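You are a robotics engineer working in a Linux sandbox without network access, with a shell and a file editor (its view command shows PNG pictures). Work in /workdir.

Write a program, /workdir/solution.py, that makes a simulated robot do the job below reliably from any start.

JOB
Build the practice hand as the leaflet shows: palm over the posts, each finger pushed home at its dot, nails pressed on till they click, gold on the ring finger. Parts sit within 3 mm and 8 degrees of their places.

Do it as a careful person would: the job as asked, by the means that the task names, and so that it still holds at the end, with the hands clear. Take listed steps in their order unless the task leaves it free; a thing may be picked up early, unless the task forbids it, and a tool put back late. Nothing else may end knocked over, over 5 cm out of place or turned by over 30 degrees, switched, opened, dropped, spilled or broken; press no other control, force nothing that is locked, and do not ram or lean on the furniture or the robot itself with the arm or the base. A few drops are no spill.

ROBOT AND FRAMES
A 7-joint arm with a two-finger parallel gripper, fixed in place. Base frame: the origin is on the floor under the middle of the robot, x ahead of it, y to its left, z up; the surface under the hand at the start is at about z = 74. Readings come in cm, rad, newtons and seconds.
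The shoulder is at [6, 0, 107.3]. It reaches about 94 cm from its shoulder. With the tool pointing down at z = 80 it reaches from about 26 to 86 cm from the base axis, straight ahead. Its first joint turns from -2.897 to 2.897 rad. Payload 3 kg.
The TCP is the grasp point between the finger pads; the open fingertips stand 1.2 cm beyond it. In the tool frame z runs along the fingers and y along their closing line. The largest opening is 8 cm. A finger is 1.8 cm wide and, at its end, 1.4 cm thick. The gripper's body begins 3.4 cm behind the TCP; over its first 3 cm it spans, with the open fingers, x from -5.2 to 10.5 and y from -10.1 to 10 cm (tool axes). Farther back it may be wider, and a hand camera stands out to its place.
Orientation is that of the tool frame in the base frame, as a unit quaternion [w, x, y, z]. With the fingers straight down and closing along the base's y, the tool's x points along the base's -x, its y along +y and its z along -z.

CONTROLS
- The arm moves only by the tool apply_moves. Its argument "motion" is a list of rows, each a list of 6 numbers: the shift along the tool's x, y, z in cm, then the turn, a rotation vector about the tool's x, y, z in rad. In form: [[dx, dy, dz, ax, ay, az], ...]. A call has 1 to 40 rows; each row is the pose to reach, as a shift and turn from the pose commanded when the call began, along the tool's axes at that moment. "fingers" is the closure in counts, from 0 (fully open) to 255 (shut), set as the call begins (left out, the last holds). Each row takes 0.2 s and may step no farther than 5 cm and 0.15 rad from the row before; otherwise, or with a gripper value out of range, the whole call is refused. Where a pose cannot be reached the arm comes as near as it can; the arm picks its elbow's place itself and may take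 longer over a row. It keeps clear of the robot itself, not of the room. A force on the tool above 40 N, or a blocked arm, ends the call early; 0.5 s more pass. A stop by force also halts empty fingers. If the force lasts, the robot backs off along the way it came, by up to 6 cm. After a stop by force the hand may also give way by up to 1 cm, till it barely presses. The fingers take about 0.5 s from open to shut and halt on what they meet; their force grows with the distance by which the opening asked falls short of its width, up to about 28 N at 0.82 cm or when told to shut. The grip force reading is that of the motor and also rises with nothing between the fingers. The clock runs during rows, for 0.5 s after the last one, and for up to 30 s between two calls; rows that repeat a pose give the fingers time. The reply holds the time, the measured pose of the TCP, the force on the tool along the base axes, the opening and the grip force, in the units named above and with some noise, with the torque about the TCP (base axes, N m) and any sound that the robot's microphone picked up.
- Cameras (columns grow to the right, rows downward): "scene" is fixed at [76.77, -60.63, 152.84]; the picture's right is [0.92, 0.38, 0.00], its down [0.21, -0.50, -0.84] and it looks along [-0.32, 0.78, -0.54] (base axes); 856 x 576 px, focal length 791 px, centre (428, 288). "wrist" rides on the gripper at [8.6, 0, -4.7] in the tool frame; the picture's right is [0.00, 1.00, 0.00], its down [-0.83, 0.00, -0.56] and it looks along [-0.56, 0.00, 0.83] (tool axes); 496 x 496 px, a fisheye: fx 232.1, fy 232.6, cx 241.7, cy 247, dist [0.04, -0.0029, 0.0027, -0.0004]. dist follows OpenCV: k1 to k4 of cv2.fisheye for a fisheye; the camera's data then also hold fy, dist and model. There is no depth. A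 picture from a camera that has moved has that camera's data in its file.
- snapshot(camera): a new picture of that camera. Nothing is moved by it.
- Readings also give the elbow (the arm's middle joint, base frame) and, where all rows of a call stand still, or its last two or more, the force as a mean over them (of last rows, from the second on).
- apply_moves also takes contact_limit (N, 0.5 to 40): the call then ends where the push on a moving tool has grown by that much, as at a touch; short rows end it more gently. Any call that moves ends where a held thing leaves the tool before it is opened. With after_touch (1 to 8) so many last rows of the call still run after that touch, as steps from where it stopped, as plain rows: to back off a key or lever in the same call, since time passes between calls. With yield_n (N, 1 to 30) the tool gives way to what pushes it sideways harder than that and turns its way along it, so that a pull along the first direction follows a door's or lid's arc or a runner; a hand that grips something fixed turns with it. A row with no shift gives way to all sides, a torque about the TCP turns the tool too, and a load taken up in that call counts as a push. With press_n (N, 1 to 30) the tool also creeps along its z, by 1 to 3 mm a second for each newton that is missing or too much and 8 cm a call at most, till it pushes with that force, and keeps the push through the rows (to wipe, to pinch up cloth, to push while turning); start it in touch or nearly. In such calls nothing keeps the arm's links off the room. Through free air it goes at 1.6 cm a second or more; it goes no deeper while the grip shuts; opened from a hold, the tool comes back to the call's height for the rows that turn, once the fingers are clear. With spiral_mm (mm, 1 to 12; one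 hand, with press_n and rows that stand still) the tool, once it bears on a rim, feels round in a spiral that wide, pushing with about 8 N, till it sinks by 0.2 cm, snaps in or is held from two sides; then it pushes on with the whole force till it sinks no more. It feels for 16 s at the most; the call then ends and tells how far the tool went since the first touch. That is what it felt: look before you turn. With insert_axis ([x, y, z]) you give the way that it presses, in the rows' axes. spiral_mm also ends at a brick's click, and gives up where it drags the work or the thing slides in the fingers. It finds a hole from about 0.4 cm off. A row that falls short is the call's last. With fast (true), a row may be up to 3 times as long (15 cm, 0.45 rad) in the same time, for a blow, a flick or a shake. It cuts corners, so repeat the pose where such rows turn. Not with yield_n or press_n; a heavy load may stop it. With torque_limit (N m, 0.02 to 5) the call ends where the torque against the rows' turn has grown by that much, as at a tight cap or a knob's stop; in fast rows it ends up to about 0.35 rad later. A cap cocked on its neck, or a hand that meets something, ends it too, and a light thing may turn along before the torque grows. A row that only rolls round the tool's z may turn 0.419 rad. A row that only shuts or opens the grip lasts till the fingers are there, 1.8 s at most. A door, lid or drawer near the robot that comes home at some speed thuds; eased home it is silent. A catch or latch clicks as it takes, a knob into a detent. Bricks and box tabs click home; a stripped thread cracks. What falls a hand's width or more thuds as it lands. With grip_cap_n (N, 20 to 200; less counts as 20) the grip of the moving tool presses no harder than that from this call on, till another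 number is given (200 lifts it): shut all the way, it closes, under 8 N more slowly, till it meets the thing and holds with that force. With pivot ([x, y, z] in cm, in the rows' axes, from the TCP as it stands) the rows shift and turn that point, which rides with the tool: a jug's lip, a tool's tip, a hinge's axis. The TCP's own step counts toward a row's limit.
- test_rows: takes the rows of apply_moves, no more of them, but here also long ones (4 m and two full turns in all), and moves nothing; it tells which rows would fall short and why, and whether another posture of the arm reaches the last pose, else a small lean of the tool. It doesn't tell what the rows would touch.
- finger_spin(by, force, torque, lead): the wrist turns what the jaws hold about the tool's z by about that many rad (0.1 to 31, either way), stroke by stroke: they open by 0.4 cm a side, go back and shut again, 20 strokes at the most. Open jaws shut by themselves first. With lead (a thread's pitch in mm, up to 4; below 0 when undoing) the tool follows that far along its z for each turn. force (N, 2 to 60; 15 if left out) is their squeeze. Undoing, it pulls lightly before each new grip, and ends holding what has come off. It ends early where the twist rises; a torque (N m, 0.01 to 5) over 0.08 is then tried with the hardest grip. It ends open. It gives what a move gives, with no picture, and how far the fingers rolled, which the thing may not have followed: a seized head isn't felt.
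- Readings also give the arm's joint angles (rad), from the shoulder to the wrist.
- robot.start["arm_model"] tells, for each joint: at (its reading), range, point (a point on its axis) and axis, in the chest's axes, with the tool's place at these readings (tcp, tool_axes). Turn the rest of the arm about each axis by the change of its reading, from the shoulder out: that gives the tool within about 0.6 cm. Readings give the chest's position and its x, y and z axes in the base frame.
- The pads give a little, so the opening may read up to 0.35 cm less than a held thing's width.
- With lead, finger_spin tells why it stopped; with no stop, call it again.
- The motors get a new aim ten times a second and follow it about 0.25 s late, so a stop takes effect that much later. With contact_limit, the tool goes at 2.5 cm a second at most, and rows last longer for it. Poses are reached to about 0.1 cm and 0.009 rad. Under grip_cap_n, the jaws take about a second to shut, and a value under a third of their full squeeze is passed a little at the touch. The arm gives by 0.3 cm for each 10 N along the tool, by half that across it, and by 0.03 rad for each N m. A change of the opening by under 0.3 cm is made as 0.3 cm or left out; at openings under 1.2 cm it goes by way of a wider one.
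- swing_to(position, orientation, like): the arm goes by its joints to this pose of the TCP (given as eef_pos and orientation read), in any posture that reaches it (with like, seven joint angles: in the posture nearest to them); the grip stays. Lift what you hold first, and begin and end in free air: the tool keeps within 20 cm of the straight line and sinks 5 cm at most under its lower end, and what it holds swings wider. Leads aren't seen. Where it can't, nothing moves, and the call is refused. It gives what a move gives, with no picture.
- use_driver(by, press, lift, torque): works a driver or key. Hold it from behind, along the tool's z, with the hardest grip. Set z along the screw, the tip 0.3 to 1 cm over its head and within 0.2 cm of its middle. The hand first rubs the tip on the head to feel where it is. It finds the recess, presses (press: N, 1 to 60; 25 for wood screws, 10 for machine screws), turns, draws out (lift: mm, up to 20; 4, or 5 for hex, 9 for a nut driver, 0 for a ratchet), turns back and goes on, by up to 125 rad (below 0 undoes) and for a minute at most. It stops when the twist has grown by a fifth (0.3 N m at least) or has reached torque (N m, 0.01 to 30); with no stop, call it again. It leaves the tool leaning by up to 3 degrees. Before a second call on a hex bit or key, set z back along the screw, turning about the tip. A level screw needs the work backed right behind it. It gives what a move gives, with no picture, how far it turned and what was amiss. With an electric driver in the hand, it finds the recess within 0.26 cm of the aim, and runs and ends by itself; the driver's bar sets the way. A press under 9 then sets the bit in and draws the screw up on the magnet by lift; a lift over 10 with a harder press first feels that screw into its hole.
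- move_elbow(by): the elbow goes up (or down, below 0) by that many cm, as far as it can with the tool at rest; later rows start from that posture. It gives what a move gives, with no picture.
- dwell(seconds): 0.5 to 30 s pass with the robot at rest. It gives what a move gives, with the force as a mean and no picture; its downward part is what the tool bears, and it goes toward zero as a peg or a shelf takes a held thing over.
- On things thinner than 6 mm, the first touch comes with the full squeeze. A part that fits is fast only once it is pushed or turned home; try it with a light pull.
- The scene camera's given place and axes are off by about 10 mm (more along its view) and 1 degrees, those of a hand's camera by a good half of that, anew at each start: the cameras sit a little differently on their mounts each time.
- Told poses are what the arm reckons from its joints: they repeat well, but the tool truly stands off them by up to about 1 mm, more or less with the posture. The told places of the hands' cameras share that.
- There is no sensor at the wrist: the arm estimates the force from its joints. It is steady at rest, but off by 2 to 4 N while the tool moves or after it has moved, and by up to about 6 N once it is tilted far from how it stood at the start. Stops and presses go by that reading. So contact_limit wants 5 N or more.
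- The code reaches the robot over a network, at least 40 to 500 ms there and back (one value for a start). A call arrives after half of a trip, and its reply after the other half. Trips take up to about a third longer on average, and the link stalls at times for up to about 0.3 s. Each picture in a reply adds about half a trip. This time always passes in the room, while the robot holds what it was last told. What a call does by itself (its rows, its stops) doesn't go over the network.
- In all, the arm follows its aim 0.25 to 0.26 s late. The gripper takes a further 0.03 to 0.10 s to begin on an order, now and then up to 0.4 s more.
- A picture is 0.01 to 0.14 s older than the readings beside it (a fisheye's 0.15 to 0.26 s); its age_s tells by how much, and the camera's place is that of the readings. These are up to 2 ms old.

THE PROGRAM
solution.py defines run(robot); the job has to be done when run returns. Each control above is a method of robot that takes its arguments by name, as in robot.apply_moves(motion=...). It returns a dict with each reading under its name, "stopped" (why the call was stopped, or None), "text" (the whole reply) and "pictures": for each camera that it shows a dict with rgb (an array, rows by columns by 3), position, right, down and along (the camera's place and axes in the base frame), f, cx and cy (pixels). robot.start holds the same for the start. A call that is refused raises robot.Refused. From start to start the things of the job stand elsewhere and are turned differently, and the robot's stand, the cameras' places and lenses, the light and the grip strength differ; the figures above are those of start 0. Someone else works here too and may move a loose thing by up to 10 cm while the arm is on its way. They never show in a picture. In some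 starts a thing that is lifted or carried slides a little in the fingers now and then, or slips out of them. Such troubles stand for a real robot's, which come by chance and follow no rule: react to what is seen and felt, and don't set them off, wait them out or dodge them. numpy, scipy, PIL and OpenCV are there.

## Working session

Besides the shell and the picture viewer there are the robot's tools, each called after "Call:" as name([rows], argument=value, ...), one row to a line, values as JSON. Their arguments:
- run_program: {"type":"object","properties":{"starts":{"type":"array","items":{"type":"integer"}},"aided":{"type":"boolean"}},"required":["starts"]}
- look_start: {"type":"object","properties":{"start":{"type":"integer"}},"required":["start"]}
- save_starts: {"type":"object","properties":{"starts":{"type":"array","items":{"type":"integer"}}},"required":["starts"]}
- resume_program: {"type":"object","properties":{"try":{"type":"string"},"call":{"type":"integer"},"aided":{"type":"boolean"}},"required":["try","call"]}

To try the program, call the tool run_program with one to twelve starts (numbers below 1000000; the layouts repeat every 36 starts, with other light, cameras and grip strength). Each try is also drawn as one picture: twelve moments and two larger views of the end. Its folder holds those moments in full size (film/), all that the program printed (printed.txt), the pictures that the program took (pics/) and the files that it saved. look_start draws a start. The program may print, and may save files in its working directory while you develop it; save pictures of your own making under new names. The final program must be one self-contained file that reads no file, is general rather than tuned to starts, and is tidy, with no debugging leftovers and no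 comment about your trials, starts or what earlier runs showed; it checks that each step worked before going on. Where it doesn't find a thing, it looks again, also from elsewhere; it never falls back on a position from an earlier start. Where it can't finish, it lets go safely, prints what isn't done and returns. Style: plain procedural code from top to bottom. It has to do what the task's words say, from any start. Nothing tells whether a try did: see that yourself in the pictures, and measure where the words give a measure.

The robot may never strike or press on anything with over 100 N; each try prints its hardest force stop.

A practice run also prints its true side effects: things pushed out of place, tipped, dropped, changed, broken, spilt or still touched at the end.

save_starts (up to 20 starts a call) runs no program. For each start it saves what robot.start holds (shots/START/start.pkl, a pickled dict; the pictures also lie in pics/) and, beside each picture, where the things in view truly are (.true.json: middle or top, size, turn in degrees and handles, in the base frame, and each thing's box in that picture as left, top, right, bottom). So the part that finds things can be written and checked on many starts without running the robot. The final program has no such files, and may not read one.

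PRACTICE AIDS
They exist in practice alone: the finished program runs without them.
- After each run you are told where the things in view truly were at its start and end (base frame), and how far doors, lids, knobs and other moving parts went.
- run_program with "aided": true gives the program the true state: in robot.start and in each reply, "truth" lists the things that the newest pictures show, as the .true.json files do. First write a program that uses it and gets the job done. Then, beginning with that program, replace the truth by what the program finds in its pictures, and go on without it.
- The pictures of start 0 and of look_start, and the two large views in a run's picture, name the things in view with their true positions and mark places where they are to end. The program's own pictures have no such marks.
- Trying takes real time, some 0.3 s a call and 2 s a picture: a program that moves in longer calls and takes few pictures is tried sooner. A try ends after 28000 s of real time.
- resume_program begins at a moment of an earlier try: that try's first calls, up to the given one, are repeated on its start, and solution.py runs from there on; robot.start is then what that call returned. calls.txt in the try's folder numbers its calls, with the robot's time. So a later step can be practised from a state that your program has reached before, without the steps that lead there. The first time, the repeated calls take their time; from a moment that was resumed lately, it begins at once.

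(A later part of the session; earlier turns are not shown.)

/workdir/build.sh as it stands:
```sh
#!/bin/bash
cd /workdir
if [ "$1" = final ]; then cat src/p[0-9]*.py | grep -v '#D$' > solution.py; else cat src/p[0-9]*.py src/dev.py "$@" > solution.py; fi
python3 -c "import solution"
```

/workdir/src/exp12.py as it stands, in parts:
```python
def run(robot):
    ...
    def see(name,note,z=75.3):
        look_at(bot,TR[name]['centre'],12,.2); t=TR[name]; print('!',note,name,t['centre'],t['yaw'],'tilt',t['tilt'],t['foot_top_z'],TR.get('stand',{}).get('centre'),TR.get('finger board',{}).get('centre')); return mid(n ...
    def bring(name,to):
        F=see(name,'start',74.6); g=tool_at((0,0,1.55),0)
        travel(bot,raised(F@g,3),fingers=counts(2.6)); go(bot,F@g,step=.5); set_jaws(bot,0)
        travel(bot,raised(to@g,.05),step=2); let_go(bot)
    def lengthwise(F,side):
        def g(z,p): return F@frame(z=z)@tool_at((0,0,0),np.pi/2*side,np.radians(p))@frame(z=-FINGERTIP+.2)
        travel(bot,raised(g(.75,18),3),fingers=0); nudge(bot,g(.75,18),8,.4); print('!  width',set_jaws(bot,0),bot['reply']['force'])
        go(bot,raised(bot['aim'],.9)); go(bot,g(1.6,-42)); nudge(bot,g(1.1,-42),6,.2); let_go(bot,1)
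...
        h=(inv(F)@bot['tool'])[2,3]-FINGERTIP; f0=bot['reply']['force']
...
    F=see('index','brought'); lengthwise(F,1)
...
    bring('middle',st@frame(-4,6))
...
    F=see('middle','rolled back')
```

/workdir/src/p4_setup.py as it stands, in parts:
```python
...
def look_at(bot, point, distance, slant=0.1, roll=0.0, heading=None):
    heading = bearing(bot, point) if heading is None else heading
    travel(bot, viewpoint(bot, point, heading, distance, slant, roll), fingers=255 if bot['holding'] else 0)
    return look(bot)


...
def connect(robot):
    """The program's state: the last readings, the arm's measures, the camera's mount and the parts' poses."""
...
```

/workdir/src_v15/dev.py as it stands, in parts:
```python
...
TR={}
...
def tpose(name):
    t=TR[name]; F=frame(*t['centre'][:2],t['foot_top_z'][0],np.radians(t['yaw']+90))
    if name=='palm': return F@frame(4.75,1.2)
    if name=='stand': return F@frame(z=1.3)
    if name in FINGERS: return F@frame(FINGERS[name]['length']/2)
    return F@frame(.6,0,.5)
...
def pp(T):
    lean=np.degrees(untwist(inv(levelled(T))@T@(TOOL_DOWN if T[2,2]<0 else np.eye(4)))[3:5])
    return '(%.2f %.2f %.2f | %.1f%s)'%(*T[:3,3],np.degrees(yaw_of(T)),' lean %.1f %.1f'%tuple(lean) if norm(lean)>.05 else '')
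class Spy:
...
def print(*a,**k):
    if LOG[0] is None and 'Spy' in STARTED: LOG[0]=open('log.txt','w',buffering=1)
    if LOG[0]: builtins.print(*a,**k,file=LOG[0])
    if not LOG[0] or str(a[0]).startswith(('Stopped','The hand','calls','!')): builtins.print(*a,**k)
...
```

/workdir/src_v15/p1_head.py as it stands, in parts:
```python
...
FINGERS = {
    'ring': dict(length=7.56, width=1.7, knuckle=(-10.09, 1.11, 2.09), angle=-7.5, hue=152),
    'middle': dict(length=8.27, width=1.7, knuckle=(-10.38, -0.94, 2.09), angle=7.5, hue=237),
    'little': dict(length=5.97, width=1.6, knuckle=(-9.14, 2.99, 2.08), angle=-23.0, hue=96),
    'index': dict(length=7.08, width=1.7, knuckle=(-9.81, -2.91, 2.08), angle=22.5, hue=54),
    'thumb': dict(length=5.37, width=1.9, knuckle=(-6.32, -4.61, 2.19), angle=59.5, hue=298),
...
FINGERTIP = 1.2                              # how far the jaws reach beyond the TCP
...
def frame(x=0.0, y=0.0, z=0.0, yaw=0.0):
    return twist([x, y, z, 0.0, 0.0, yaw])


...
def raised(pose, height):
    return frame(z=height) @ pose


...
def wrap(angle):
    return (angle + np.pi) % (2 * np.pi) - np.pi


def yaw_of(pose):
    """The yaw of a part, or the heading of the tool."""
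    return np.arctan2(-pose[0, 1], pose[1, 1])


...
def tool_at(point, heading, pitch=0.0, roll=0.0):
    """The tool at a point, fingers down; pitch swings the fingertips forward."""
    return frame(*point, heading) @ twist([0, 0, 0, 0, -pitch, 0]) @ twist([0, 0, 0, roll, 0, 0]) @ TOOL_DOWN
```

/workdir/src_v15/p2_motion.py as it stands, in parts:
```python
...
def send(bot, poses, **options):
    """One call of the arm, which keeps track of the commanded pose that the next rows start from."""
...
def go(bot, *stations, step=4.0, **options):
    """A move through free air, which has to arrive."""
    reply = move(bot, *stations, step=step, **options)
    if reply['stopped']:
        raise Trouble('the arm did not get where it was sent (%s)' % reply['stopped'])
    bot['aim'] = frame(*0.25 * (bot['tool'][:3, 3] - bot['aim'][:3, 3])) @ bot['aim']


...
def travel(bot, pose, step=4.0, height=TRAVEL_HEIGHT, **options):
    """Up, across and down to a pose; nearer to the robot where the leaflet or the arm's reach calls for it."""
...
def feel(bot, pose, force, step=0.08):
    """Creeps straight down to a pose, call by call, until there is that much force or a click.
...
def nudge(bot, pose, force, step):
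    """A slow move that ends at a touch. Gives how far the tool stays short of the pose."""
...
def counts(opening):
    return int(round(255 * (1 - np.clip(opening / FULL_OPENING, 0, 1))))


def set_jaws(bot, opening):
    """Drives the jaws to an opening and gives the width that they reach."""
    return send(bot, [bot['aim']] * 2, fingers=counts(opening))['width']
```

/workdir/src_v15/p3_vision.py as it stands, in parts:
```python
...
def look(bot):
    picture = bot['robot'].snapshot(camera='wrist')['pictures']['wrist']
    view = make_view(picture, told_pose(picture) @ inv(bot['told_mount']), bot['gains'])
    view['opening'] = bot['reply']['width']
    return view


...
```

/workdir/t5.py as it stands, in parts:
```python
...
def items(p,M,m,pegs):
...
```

Call:
run_program(starts=[0], aided=true)

```text
start 0: the program ran to its end; ended at 212 s after 107 calls; force stops 0; side effects: none; picture: runs/023_start0/film.png
truly, at the start (base frame, cm): practice stand middle [35.7, 43.9, 76.2], turned -52.0 degrees; practice palm middle [51.4, 21.8, 75.9], turned 162.0 degrees; practice ring finger middle [11.5, 71.2, 75.4], turned -40.0 degrees; practice thumb middle [14.8, 68.1, 75.4], turned -47.0 degrees; practice middle finger middle [17.9, 65.3, 75.4], turned -43.0 degrees; practice little finger middle [20.9, 62.5, 75.4], turned -38.0 degrees; practice index finger middle [24.3, 59.4, 75.4], turned -45.0 degrees; practice nail middle [56.8, 10.0, 76.0], turned -32.0 degrees; practice nail middle [58.7, 13.1, 76.0], turned -32.0 degrees; practice nail middle [60.6, 16.1, 76.0], turned -32.0 degrees; practice nail middle [62.5, 19.2, 76.0], turned -32.0 degrees; practice nail middle [64.5, 22.2, 76.0], turned -32.0 degrees; palm board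 middle [54.8, 20.4, 75.0], turned -32.0 degrees; finger board middle [17.9, 65.3, 74.3], turned -43.0 degrees
truly, at the end (base frame, cm): practice stand middle [35.7, 43.9, 76.2], turned -52.0 degrees; practice palm middle [51.4, 21.8, 75.9], turned 162.0 degrees; practice ring finger middle [11.5, 71.2, 75.4], turned -40.0 degrees; practice thumb middle [14.8, 68.1, 75.4], turned -47.0 degrees; practice middle finger middle [28.9, 46.1, 76.1], turned -52.0 degrees; practice little finger middle [21.2, 62.3, 75.4], turned -38.0 degrees; practice index finger middle [32.2, 35.3, 76.1], turned -142.0 degrees; practice nail middle [56.8, 10.0, 76.0], turned -32.0 degrees; practice nail middle [58.7, 13.1, 76.0], turned -32.0 degrees; practice nail middle [60.6, 16.1, 76.0], turned -32.0 degrees; practice nail middle [62.5, 19.2, 76.0], turned -32.0 degrees; practice nail middle [64.5, 22.2, 76.0], turned -32.0 degrees; finger board middle [17.9, 65.3, 74.3], turned -43.0 degrees; practice hand leaflet middle [53.2, 67.6, 87.3], turned -37.0 degrees
! start index [24.3, 59.4, 75.4] -45.0 tilt 0 [74.6, 76.2] [35.7, 43.9, 76.2] [17.9, 65.3, 74.3]
! brought index [35.6, 37.5, 76.1] -52.0 tilt 0 [75.3, 77.0] [35.7, 43.9, 76.2] [17.9, 65.3, 74.3]
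!  width 6.98 [0.0, -1.3, 0.6]
! lengthwise index [35.2, 37.9, 76.1] -142.0 tilt 90 [75.2, 77.0] [35.7, 43.9, 76.2] [17.9, 65.3, 74.3]
!  touch at 1.64 [2.5, 0.2, 4.7] [0.4, 1.1, 5.9] [2.9, 0.5, 4.6]
! rolled back index [33.9, 36.7, 76.1] -142.0 tilt 90 [75.2, 77.0] [35.7, 43.9, 76.2] [17.9, 65.3, 74.3]
!  touch at 1.61 [1.8, 1.7, 7.1] [2.5, 1.0, 4.3] [2.1, 1.6, 5.2]
! rolled on index [32.2, 35.3, 76.1] -142.0 tilt 90 [75.2, 77.0] [35.7, 43.9, 76.2] [17.9, 65.3, 74.3]
! start middle [17.9, 65.3, 75.4] -43.0 tilt 0 [74.6, 76.2] [35.7, 43.9, 76.2] [17.9, 65.3, 74.3]
! brought middle [28.8, 46.1, 76.1] -52.0 tilt 0 [75.3, 77.0] [35.7, 43.9, 76.2] [17.9, 65.3, 74.3]
!  touch at 1.54 [0.1, -1.2, 5.0] [1.3, -1.8, 4.3] [-0.2, -0.4, 0.7]
! rolled middle [28.8, 46.1, 76.1] -52.0 tilt 0 [75.3, 77.0] [35.7, 43.9, 76.2] [17.9, 65.3, 74.3]
!  touch at 1.49 [-0.7, -1.1, 4.0] [-2.0, -0.1, 3.9] [-0.8, -0.1, 3.6]
! rolled back middle [28.9, 46.1, 76.1] -52.0 tilt 0 [75.3, 77.0] [35.7, 43.9, 76.2] [17.9, 65.3, 74.3]
! on board little [20.9, 62.5, 75.4] -38.0 tilt 0 [74.6, 76.2] [35.7, 43.9, 76.2] [17.9, 65.3, 74.3]
!  touch at 1.59 [-0.3, -0.8, 6.6] [-0.1, 1.6, 2.2] [-1.2, 0.2, 3.9]
! rolled little [22.9, 61.0, 75.4] -38.0 tilt 0 [74.6, 76.2] [35.7, 43.9, 76.2] [17.9, 65.3, 74.3]
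!  touch at 1.61 [0.6, -1.6, 6.3] [0.8, -0.1, 2.6] [2.1, -1.2, 1.9]
! rolled back little [21.2, 62.3, 75.4] -38.0 tilt 0 [74.6, 76.2] [35.7, 43.9, 76.2] [17.9, 65.3, 74.3]
```

```bash
cd /workdir && python3 - <<'EOF'
s=open('src/exp12.py').read()
s=s[:s.index("    def roll(")]+'''    def roll(F,side,overlap,press,end=65,across=False):
        half=.9 if across else 1.4
        def g(y,z): return F@tool_at((0,side*(y+half),z+FINGERTIP),np.pi/2 if across else 0)
        y0=.8-overlap
        travel(bot,g(y0,3),fingers=255); go(bot,g(y0,2.0),step=.4); feel(bot,g(y0,1.0),3)
        h=(inv(F)@bot['tool'])[2,3]-FINGERTIP; f0=bot['reply']['force']
        arc=[g(.8-overlap*np.cos(a)+h*np.sin(a),overlap*np.sin(a)+h*np.cos(a)-press) for a in np.radians(np.arange(5,end+1,5))]
        send(bot,arc[:6]); f1=bot['reply']['force']; look(bot); t1=[t['tilt'] for k,t in TR.items() if k in FINGERS and norm(np.array(t['centre'][:2])-F[:2,3])<2.5]
        send(bot,arc[6:]); print('!  overlap',overlap,'touch at %.2f'%h,f0,f1,t1,bot['reply']['force'])
        go(bot,F@frame(0,side*.8,0)@inv(F)@bot['aim'],step=.3); go(bot,raised(bot['aim'],3),step=.6)
    bring('index',st@frame(-4,-3))
    F=see('index','brought'); lengthwise(F,1)
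    F=see('index','lengthwise'); roll(F,-1,.35,.05)
    F=see('index','rolled'); roll(F,-1,.55,.05)
    F=see('index','rolled'); roll(F,1,.35,.05,across=True)
    F=see('index','rolled across'); roll(F,1,.55,.05,across=True)
    F=see('index','rolled across')
    bring('middle',st@frame(-4,6))
    F=see('middle','brought'); roll(F,1,.45,.0)
    F=see('middle','rolled'); roll(F,-1,.45,.0,across=True)
    F=see('middle','rolled back')
'''
open('src/exp12.py','w').write(s)
EOF
./build.sh src/exp12.py
```

```text
(no output)
```

Call:
run_program(starts=[0], aided=true)

```text
start 0: the program crashed; ended at 111 s after 58 calls; force stops 1, the hardest at 46 N; side effects: hand index is still touched; picture: runs/024_start0/film.png
truly, at the start (base frame, cm): practice stand middle [35.7, 43.9, 76.2], turned -52.0 degrees; practice palm middle [51.4, 21.8, 75.9], turned 162.0 degrees; practice ring finger middle [11.5, 71.2, 75.4], turned -40.0 degrees; practice thumb middle [14.8, 68.1, 75.4], turned -47.0 degrees; practice middle finger middle [17.9, 65.3, 75.4], turned -43.0 degrees; practice little finger middle [20.9, 62.5, 75.4], turned -38.0 degrees; practice index finger middle [24.3, 59.4, 75.4], turned -45.0 degrees; practice nail middle [56.8, 10.0, 76.0], turned -32.0 degrees; practice nail middle [58.7, 13.1, 76.0], turned -32.0 degrees; practice nail middle [60.6, 16.1, 76.0], turned -32.0 degrees; practice nail middle [62.5, 19.2, 76.0], turned -32.0 degrees; practice nail middle [64.5, 22.2, 76.0], turned -32.0 degrees; palm board middle [54.8, 20.4, 75.0], turned -32.0 degrees; finger board middle [17.9, 65.3, 74.3], turned -43.0 degrees
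truly, at the end (base frame, cm): practice stand middle [35.7, 43.9, 76.2], turned -52.0 degrees; practice palm middle [51.4, 21.8, 75.9], turned 162.0 degrees; practice middle finger middle [17.9, 65.3, 75.4], turned -43.0 degrees; practice little finger middle [20.9, 62.5, 75.4], turned -38.0 degrees; practice index finger middle [31.9, 37.8, 76.1], turned 127.0 degrees; practice nail middle [56.8, 10.0, 76.0], turned -32.0 degrees; practice nail middle [58.7, 13.1, 76.0], turned -32.0 degrees; practice nail middle [60.6, 16.1, 76.0], turned -32.0 degrees; practice nail middle [62.5, 19.2, 76.0], turned -32.0 degrees; practice nail middle [64.5, 22.2, 76.0], turned -32.0 degrees; palm board middle [54.8, 20.4, 75.0], turned -32.0 degrees; finger board middle [17.9, 65.3, 74.3], turned -43.0 degrees; practice hand leaflet middle [53.2, 67.6, 87.3], turned -37.0 degrees
! start index [24.3, 59.4, 75.4] -45.0 tilt 0 [74.6, 76.2] [35.7, 43.9, 76.2] [17.9, 65.3, 74.3]
! brought index [34.4, 39.0, 76.1] -52.0 tilt 0 [75.3, 77.0] [35.7, 43.9, 76.2] [17.9, 65.3, 74.3]
!  width 6.98 [-0.7, -0.6, 1.5]
! lengthwise index [34.0, 39.5, 76.1] -142.0 tilt 90 [75.2, 77.0] [35.7, 43.9, 76.2] [17.9, 65.3, 74.3]
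!  overlap 0.35 touch at 1.61 [-1.4, -3.9, 10.5] [1.0, 2.0, 1.5] [90] [2.7, 0.6, 13.7]
! rolled index [33.2, 38.8, 76.1] -142.0 tilt 90 [75.2, 77.0] [35.7, 43.9, 76.2] [17.9, 65.3, 74.3]
!  overlap 0.55 touch at 1.54 [-1.4, -2.1, 7.4] [-0.2, 1.6, 4.4] [90] [3.7, 2.9, 9.0]
! rolled index [31.8, 37.7, 76.1] -142.0 tilt 90 [75.2, 77.0] [35.7, 43.9, 76.2] [17.9, 65.3, 74.3]
!  overlap 0.35 touch at 1.64 [-0.1, -0.3, 5.3] [-2.1, -1.2, 4.4] [90] [-4.9, -5.7, 16.0]
Traceback (most recent call last):
  File "solution.py", line 1366, in run
    F=see('index','rolled'); roll(F,1,.35,.05,across=True)
                             ~~~~^^^^^^^^^^^^^^^^^^^^^^^^^
  File "solution.py", line 1361, in roll
    go(bot,F@frame(0,side*.8,0)@inv(F)@bot['aim'],step=.3); go(bot,raised(bot['aim'],3),step=.6)
    ~~^^^^^^^^^^^^^^^^^^^^^^^^^^^^^^^^^^^^^^^^^^^^^^^^^^^^
  File "solution.py", line 205, in go
    raise Trouble('the arm did not get where it was sent (%s)' % reply['stopped'])
<run_path>.Trouble: the arm did not get where it was sent (stopped in row 3: the force on the tool passed its limit at 46 N (the readings are from after the stop); the commanded pose is now the measured one)
```

```bash
cd /workdir && cat > src/exp13.py <<'EOF'
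def run(robot):
    robot=Spy(robot); bot=connect(robot); bot['stand']=st=tpose('stand')
    def see(name,note):
        look_at(bot,TR[name]['centre'],13,.2); t=TR[name]
        F=frame(*t['centre'][:2],t['centre'][2]-.8,np.radians(t['yaw']+90))
        if t['tilt']==90 : F=F@frame(yaw=np.pi/2)
        if abs(wrap(yaw_of(F)-yaw_of(st)))>1.6: F=F@frame(yaw=np.pi)
        print('!',note,name,pp(inv(st)@F),'tilt',t['tilt']); return F
    def tip(F,deg,lower=0):
        g=tool_at((0,0,1.75),0); a=np.radians(deg)
        travel(bot,raised(F@g,3),fingers=counts(3)); nudge(bot,F@g,8,.4); w=set_jaws(bot,0)
        go(bot,raised(bot['aim'],5),step=1.5)
        h=10.1*abs(np.sin(a))-4.6*np.cos(a)+.3-lower
        end=st@tool_at((-5,-1,h),0,0,a)@frame(z=-FINGERTIP)
        go(bot,raised(end,1.5),step=2.5); left=nudge(bot,end,6,.3)
        print('!   roll',deg,'w',w,'tips at %.1f'%(h+left),bot['reply']['force'],bot['reply']['stopped'] and 'stopped')
        set_jaws(bot,6); go(bot,raised(bot['tool'],3),step=1.5); go(bot,st@tool_at((-5,-1,9),0))
    F=see('middle','start')
    for deg,lower in ((-50,0),(-50,0),(-55,0),(-55,0),(-50,1),(-50,1),(-60,0),(-47,0),(50,2.5),(50,0)):
        tip(F,deg,lower); F=see('middle','after')
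EOF
./build.sh src/exp13.py
```

```text
(no output)
```

Call:
run_program(starts=[0], aided=true)

```text
start 0: the program ran to its end; ended at 227 s after 114 calls; force stops 0; side effects: none; picture: runs/025_start0/film.png
truly, at the start (base frame, cm): practice stand middle [35.7, 43.9, 76.2], turned -52.0 degrees; practice palm middle [51.4, 21.8, 75.9], turned 162.0 degrees; practice ring finger middle [11.5, 71.2, 75.4], turned -40.0 degrees; practice thumb middle [14.8, 68.1, 75.4], turned -47.0 degrees; practice middle finger middle [17.9, 65.3, 75.4], turned -43.0 degrees; practice little finger middle [20.9, 62.5, 75.4], turned -38.0 degrees; practice index finger middle [24.3, 59.4, 75.4], turned -45.0 degrees; practice nail middle [56.8, 10.0, 76.0], turned -32.0 degrees; practice nail middle [58.7, 13.1, 76.0], turned -32.0 degrees; practice nail middle [60.6, 16.1, 76.0], turned -32.0 degrees; practice nail middle [62.5, 19.2, 76.0], turned -32.0 degrees; practice nail middle [64.5, 22.2, 76.0], turned -32.0 degrees; palm board middle [54.8, 20.4, 75.0], turned -32.0 degrees; finger board middle [17.9, 65.3, 74.3], turned -43.0 degrees
truly, at the end (base frame, cm): practice stand middle [35.7, 43.9, 76.2], turned -52.0 degrees; practice palm middle [51.4, 21.8, 75.9], turned 162.0 degrees; practice ring finger middle [11.5, 71.2, 75.4], turned -40.0 degrees; practice thumb middle [14.8, 68.1, 75.4], turned -47.0 degrees; practice middle finger middle [33.2, 38.1, 76.1], turned -119.0 degrees; practice little finger middle [20.9, 62.5, 75.4], turned -38.0 degrees; practice index finger middle [24.3, 59.4, 75.4], turned -45.0 degrees; practice nail middle [56.8, 10.0, 76.0], turned -32.0 degrees; practice nail middle [58.7,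 13.1, 76.0], turned -32.0 degrees; practice nail middle [60.6, 16.1, 76.0], turned -32.0 degrees; practice nail middle [62.5, 19.2, 76.0], turned -32.0 degrees; practice nail middle [64.5, 22.2, 76.0], turned -32.0 degrees; practice hand leaflet middle [53.2, 67.6, 87.3], turned -37.0 degrees; palm board middle [54.8, 20.4, 75.0], turned -32.0 degrees; finger board middle [17.9, 65.3, 74.3], turned -43.0 degrees
! start middle (-0.85 27.82 -0.70 | 9.0) tilt 0
!   roll -50 w 1.51 tips at 5.1 [0.5, 1.7, -1.2] None
! after middle (-4.98 -1.82 0.00 | -11.0) tilt 0
!   roll -50 w 1.51 tips at 5.0 [0.4, 0.5, -0.9] None
! after middle (-4.89 -0.24 0.00 | 10.0) tilt 0
!   roll -55 w 1.51 tips at 6.0 [0.7, 1.6, -1.5] None
! after middle (-4.88 -0.88 0.00 | -2.0) tilt 0
!   roll -55 w 1.51 tips at 5.9 [1.1, 1.1, -1.0] None
! after middle (-4.80 -0.95 0.00 | -3.0) tilt 0
!   roll -50 w 1.51 tips at 4.2 [0.2, -0.2, -0.5] stopped
! after middle (-4.94 -0.96 0.00 | 3.0) tilt 0
!   roll -50 w 1.51 tips at 4.2 [1.0, 0.9, -0.7] stopped
! after middle (-4.97 -1.32 0.00 | 2.0) tilt 0
!   roll -60 w 1.51 tips at 6.7 [1.5, 1.4, -3.2] None
! after middle (-5.24 -3.78 -0.10 | -11.0) tilt 176
!   roll -47 w 1.51 tips at 4.6 [0.7, 0.3, -0.4] None
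! after middle (-5.00 -2.82 0.00 | -67.0) tilt 89
!   roll 50 w 0.0 tips at 4.1 [-0.6, 1.1, 1.3] stopped
! after middle (-5.06 -2.90 0.00 | -67.0) tilt 89
!   roll 50 w 0.0 tips at 5.0 [-0.6, 0.4, 1.1] None
! after middle (-5.54 -3.03 0.00 | -67.0) tilt 89
```

```bash
cd /workdir && cat > src/exp14.py <<'EOF'
def run(robot):
    robot=Spy(robot); bot=connect(robot); bot['stand']=st=tpose('stand')
    def see(name,note):
        look_at(bot,TR[name]['centre'],13,.2); t=TR[name]
        F=frame(*t['centre'][:2],t['centre'][2]-.8,np.radians(t['yaw']+90))
        if 60<t['tilt']<120 : F=F@frame(yaw=np.pi/2)
        if abs(wrap(yaw_of(F)-yaw_of(st)))>1.6: F=F@frame(yaw=np.pi)
        print('!',note,name,pp(inv(st)@F),'tilt',t['tilt']); return F
    def tip(F,x,side):
        low=F[2,3]<74.3 and abs((inv(st)@F)[1,3])<15.6
        z=1.38 if low else .45
        g=tool_at((0,0,z+FINGERTIP),0)
        travel(bot,raised(F@g,3),fingers=counts(2.8)); left=nudge(bot,F@g,6,.3); w=set_jaws(bot,0)
        go(bot,raised(bot['aim'],3),step=1.5)
        at=st@frame(x,side*11.7)
        travel(bot,raised(at@g,1),step=2,height=0); nudge(bot,raised(at@g,.03),6,.2)
        print('!   low',low,'left %.2f'%left,'w',w,bot['reply']['width'])
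        set_jaws(bot,4.6)
        go(bot,at@tool_at((0,0,.4+FINGERTIP),0),step=.4)
        go(bot,at@tool_at((0,side*1.3,.4+FINGERTIP),0),step=.5)
        go(bot,at@tool_at((0,side*2.65,.4+FINGERTIP),0),step=.12,settle=2)
        go(bot,raised(bot['tool'],3),step=1.5)
    F=see('middle','start')
    for k in range(6):
        tip(F,-8,1); F=see('middle','after')
    F=see('thumb','start')
    for k in range(4):
        tip(F,5,1); F=see('thumb','after')
EOF
./build.sh src/exp14.py
```

```text
(no output)
```

Call:
run_program(starts=[0], aided=true)

```text
start 0: the program ran to its end; ended at 272 s after 134 calls; force stops 0; side effects: none; picture: runs/026_start0/film.png
truly, at the start (base frame, cm): practice stand middle [35.7, 43.9, 76.2], turned -52.0 degrees; practice palm middle [51.4, 21.8, 75.9], turned 162.0 degrees; practice ring finger middle [11.5, 71.2, 75.4], turned -40.0 degrees; practice thumb middle [14.8, 68.1, 75.4], turned -47.0 degrees; practice middle finger middle [17.9, 65.3, 75.4], turned -43.0 degrees; practice little finger middle [20.9, 62.5, 75.4], turned -38.0 degrees; practice index finger middle [24.3, 59.4, 75.4], turned -45.0 degrees; practice nail middle [56.8, 10.0, 76.0], turned -32.0 degrees; practice nail middle [58.7, 13.1, 76.0], turned -32.0 degrees; practice nail middle [60.6, 16.1, 76.0], turned -32.0 degrees; practice nail middle [62.5, 19.2, 76.0], turned -32.0 degrees; practice nail middle [64.5, 22.2, 76.0], turned -32.0 degrees; palm board middle [54.8, 20.4, 75.0], turned -32.0 degrees; finger board middle [17.9, 65.3, 74.3], turned -43.0 degrees
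truly, at the end (base frame, cm): practice stand middle [36.1, 43.6, 76.2], turned -51.0 degrees; practice palm middle [51.4, 21.8, 75.9], turned 162.0 degrees; practice ring finger middle [10.6, 73.2, 75.4], turned -45.0 degrees; practice thumb middle [30.5, 57.9, 74.8], turned -30.0 degrees; practice middle finger middle [20.5, 50.2, 74.7], turned 126.0 degrees; practice little finger middle [19.2, 63.9, 75.4], turned -47.0 degrees; practice index finger middle [22.4, 60.5, 75.4], turned -52.0 degrees; practice nail middle [56.8, 10.0, 76.0], turned -32.0 degrees; practice nail middle [58.7, 13.1, 76.0], turned -32.0 degrees; practice nail middle [60.6, 16.1, 76.0], turned -32.0 degrees; practice nail middle [62.5, 19.2, 76.0], turned -32.0 degrees; practice nail middle [64.5, 22.2, 76.0], turned -32.0 degrees; finger board middle [15.5, 68.0, 74.3], turned -53.0 degrees; practice hand leaflet middle [53.2, 67.6, 87.3], turned -37.0 degrees
! start middle (-0.85 27.82 -0.70 | 9.0) tilt 0
!   low False left -0.03 w 1.51 1.51
! after middle (-8.23 13.67 -1.30 | 33.0) tilt 89
!   low True left -0.05 w 0.0 0.0
! after middle (-8.22 14.16 -1.30 | 53.0) tilt 89
!   low True left 0.00 w 0.0 0.0
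! after middle (-8.15 14.74 -1.30 | 58.0) tilt 89
!   low True left 0.02 w 0.0 0.0
! after middle (-8.24 15.45 -1.30 | 74.0) tilt 89
!   low True left -0.02 w 0.0 0.0
! after middle (-9.45 16.01 -1.30 | 77.0) tilt 89
!   low False left -0.03 w 1.44 1.44
! after middle (-8.10 14.32 -1.40 | -2.0) tilt 176
! start thumb (-1.35 34.17 -0.70 | 0.0) tilt 0
!   low False left -0.01 w 1.76 1.76
! after thumb (4.55 13.45 -1.20 | 0.0) tilt 90
!   low True left 0.01 w 1.37 1.37
! after thumb (4.31 13.64 -1.40 | 13.0) tilt 173
!   low True left 0.04 w 1.62 1.62
! after thumb (4.47 12.87 -1.20 | 8.0) tilt 90
!   low True left 0.03 w 1.33 1.33
! after thumb (4.52 14.23 -1.30 | 22.0) tilt 0
```

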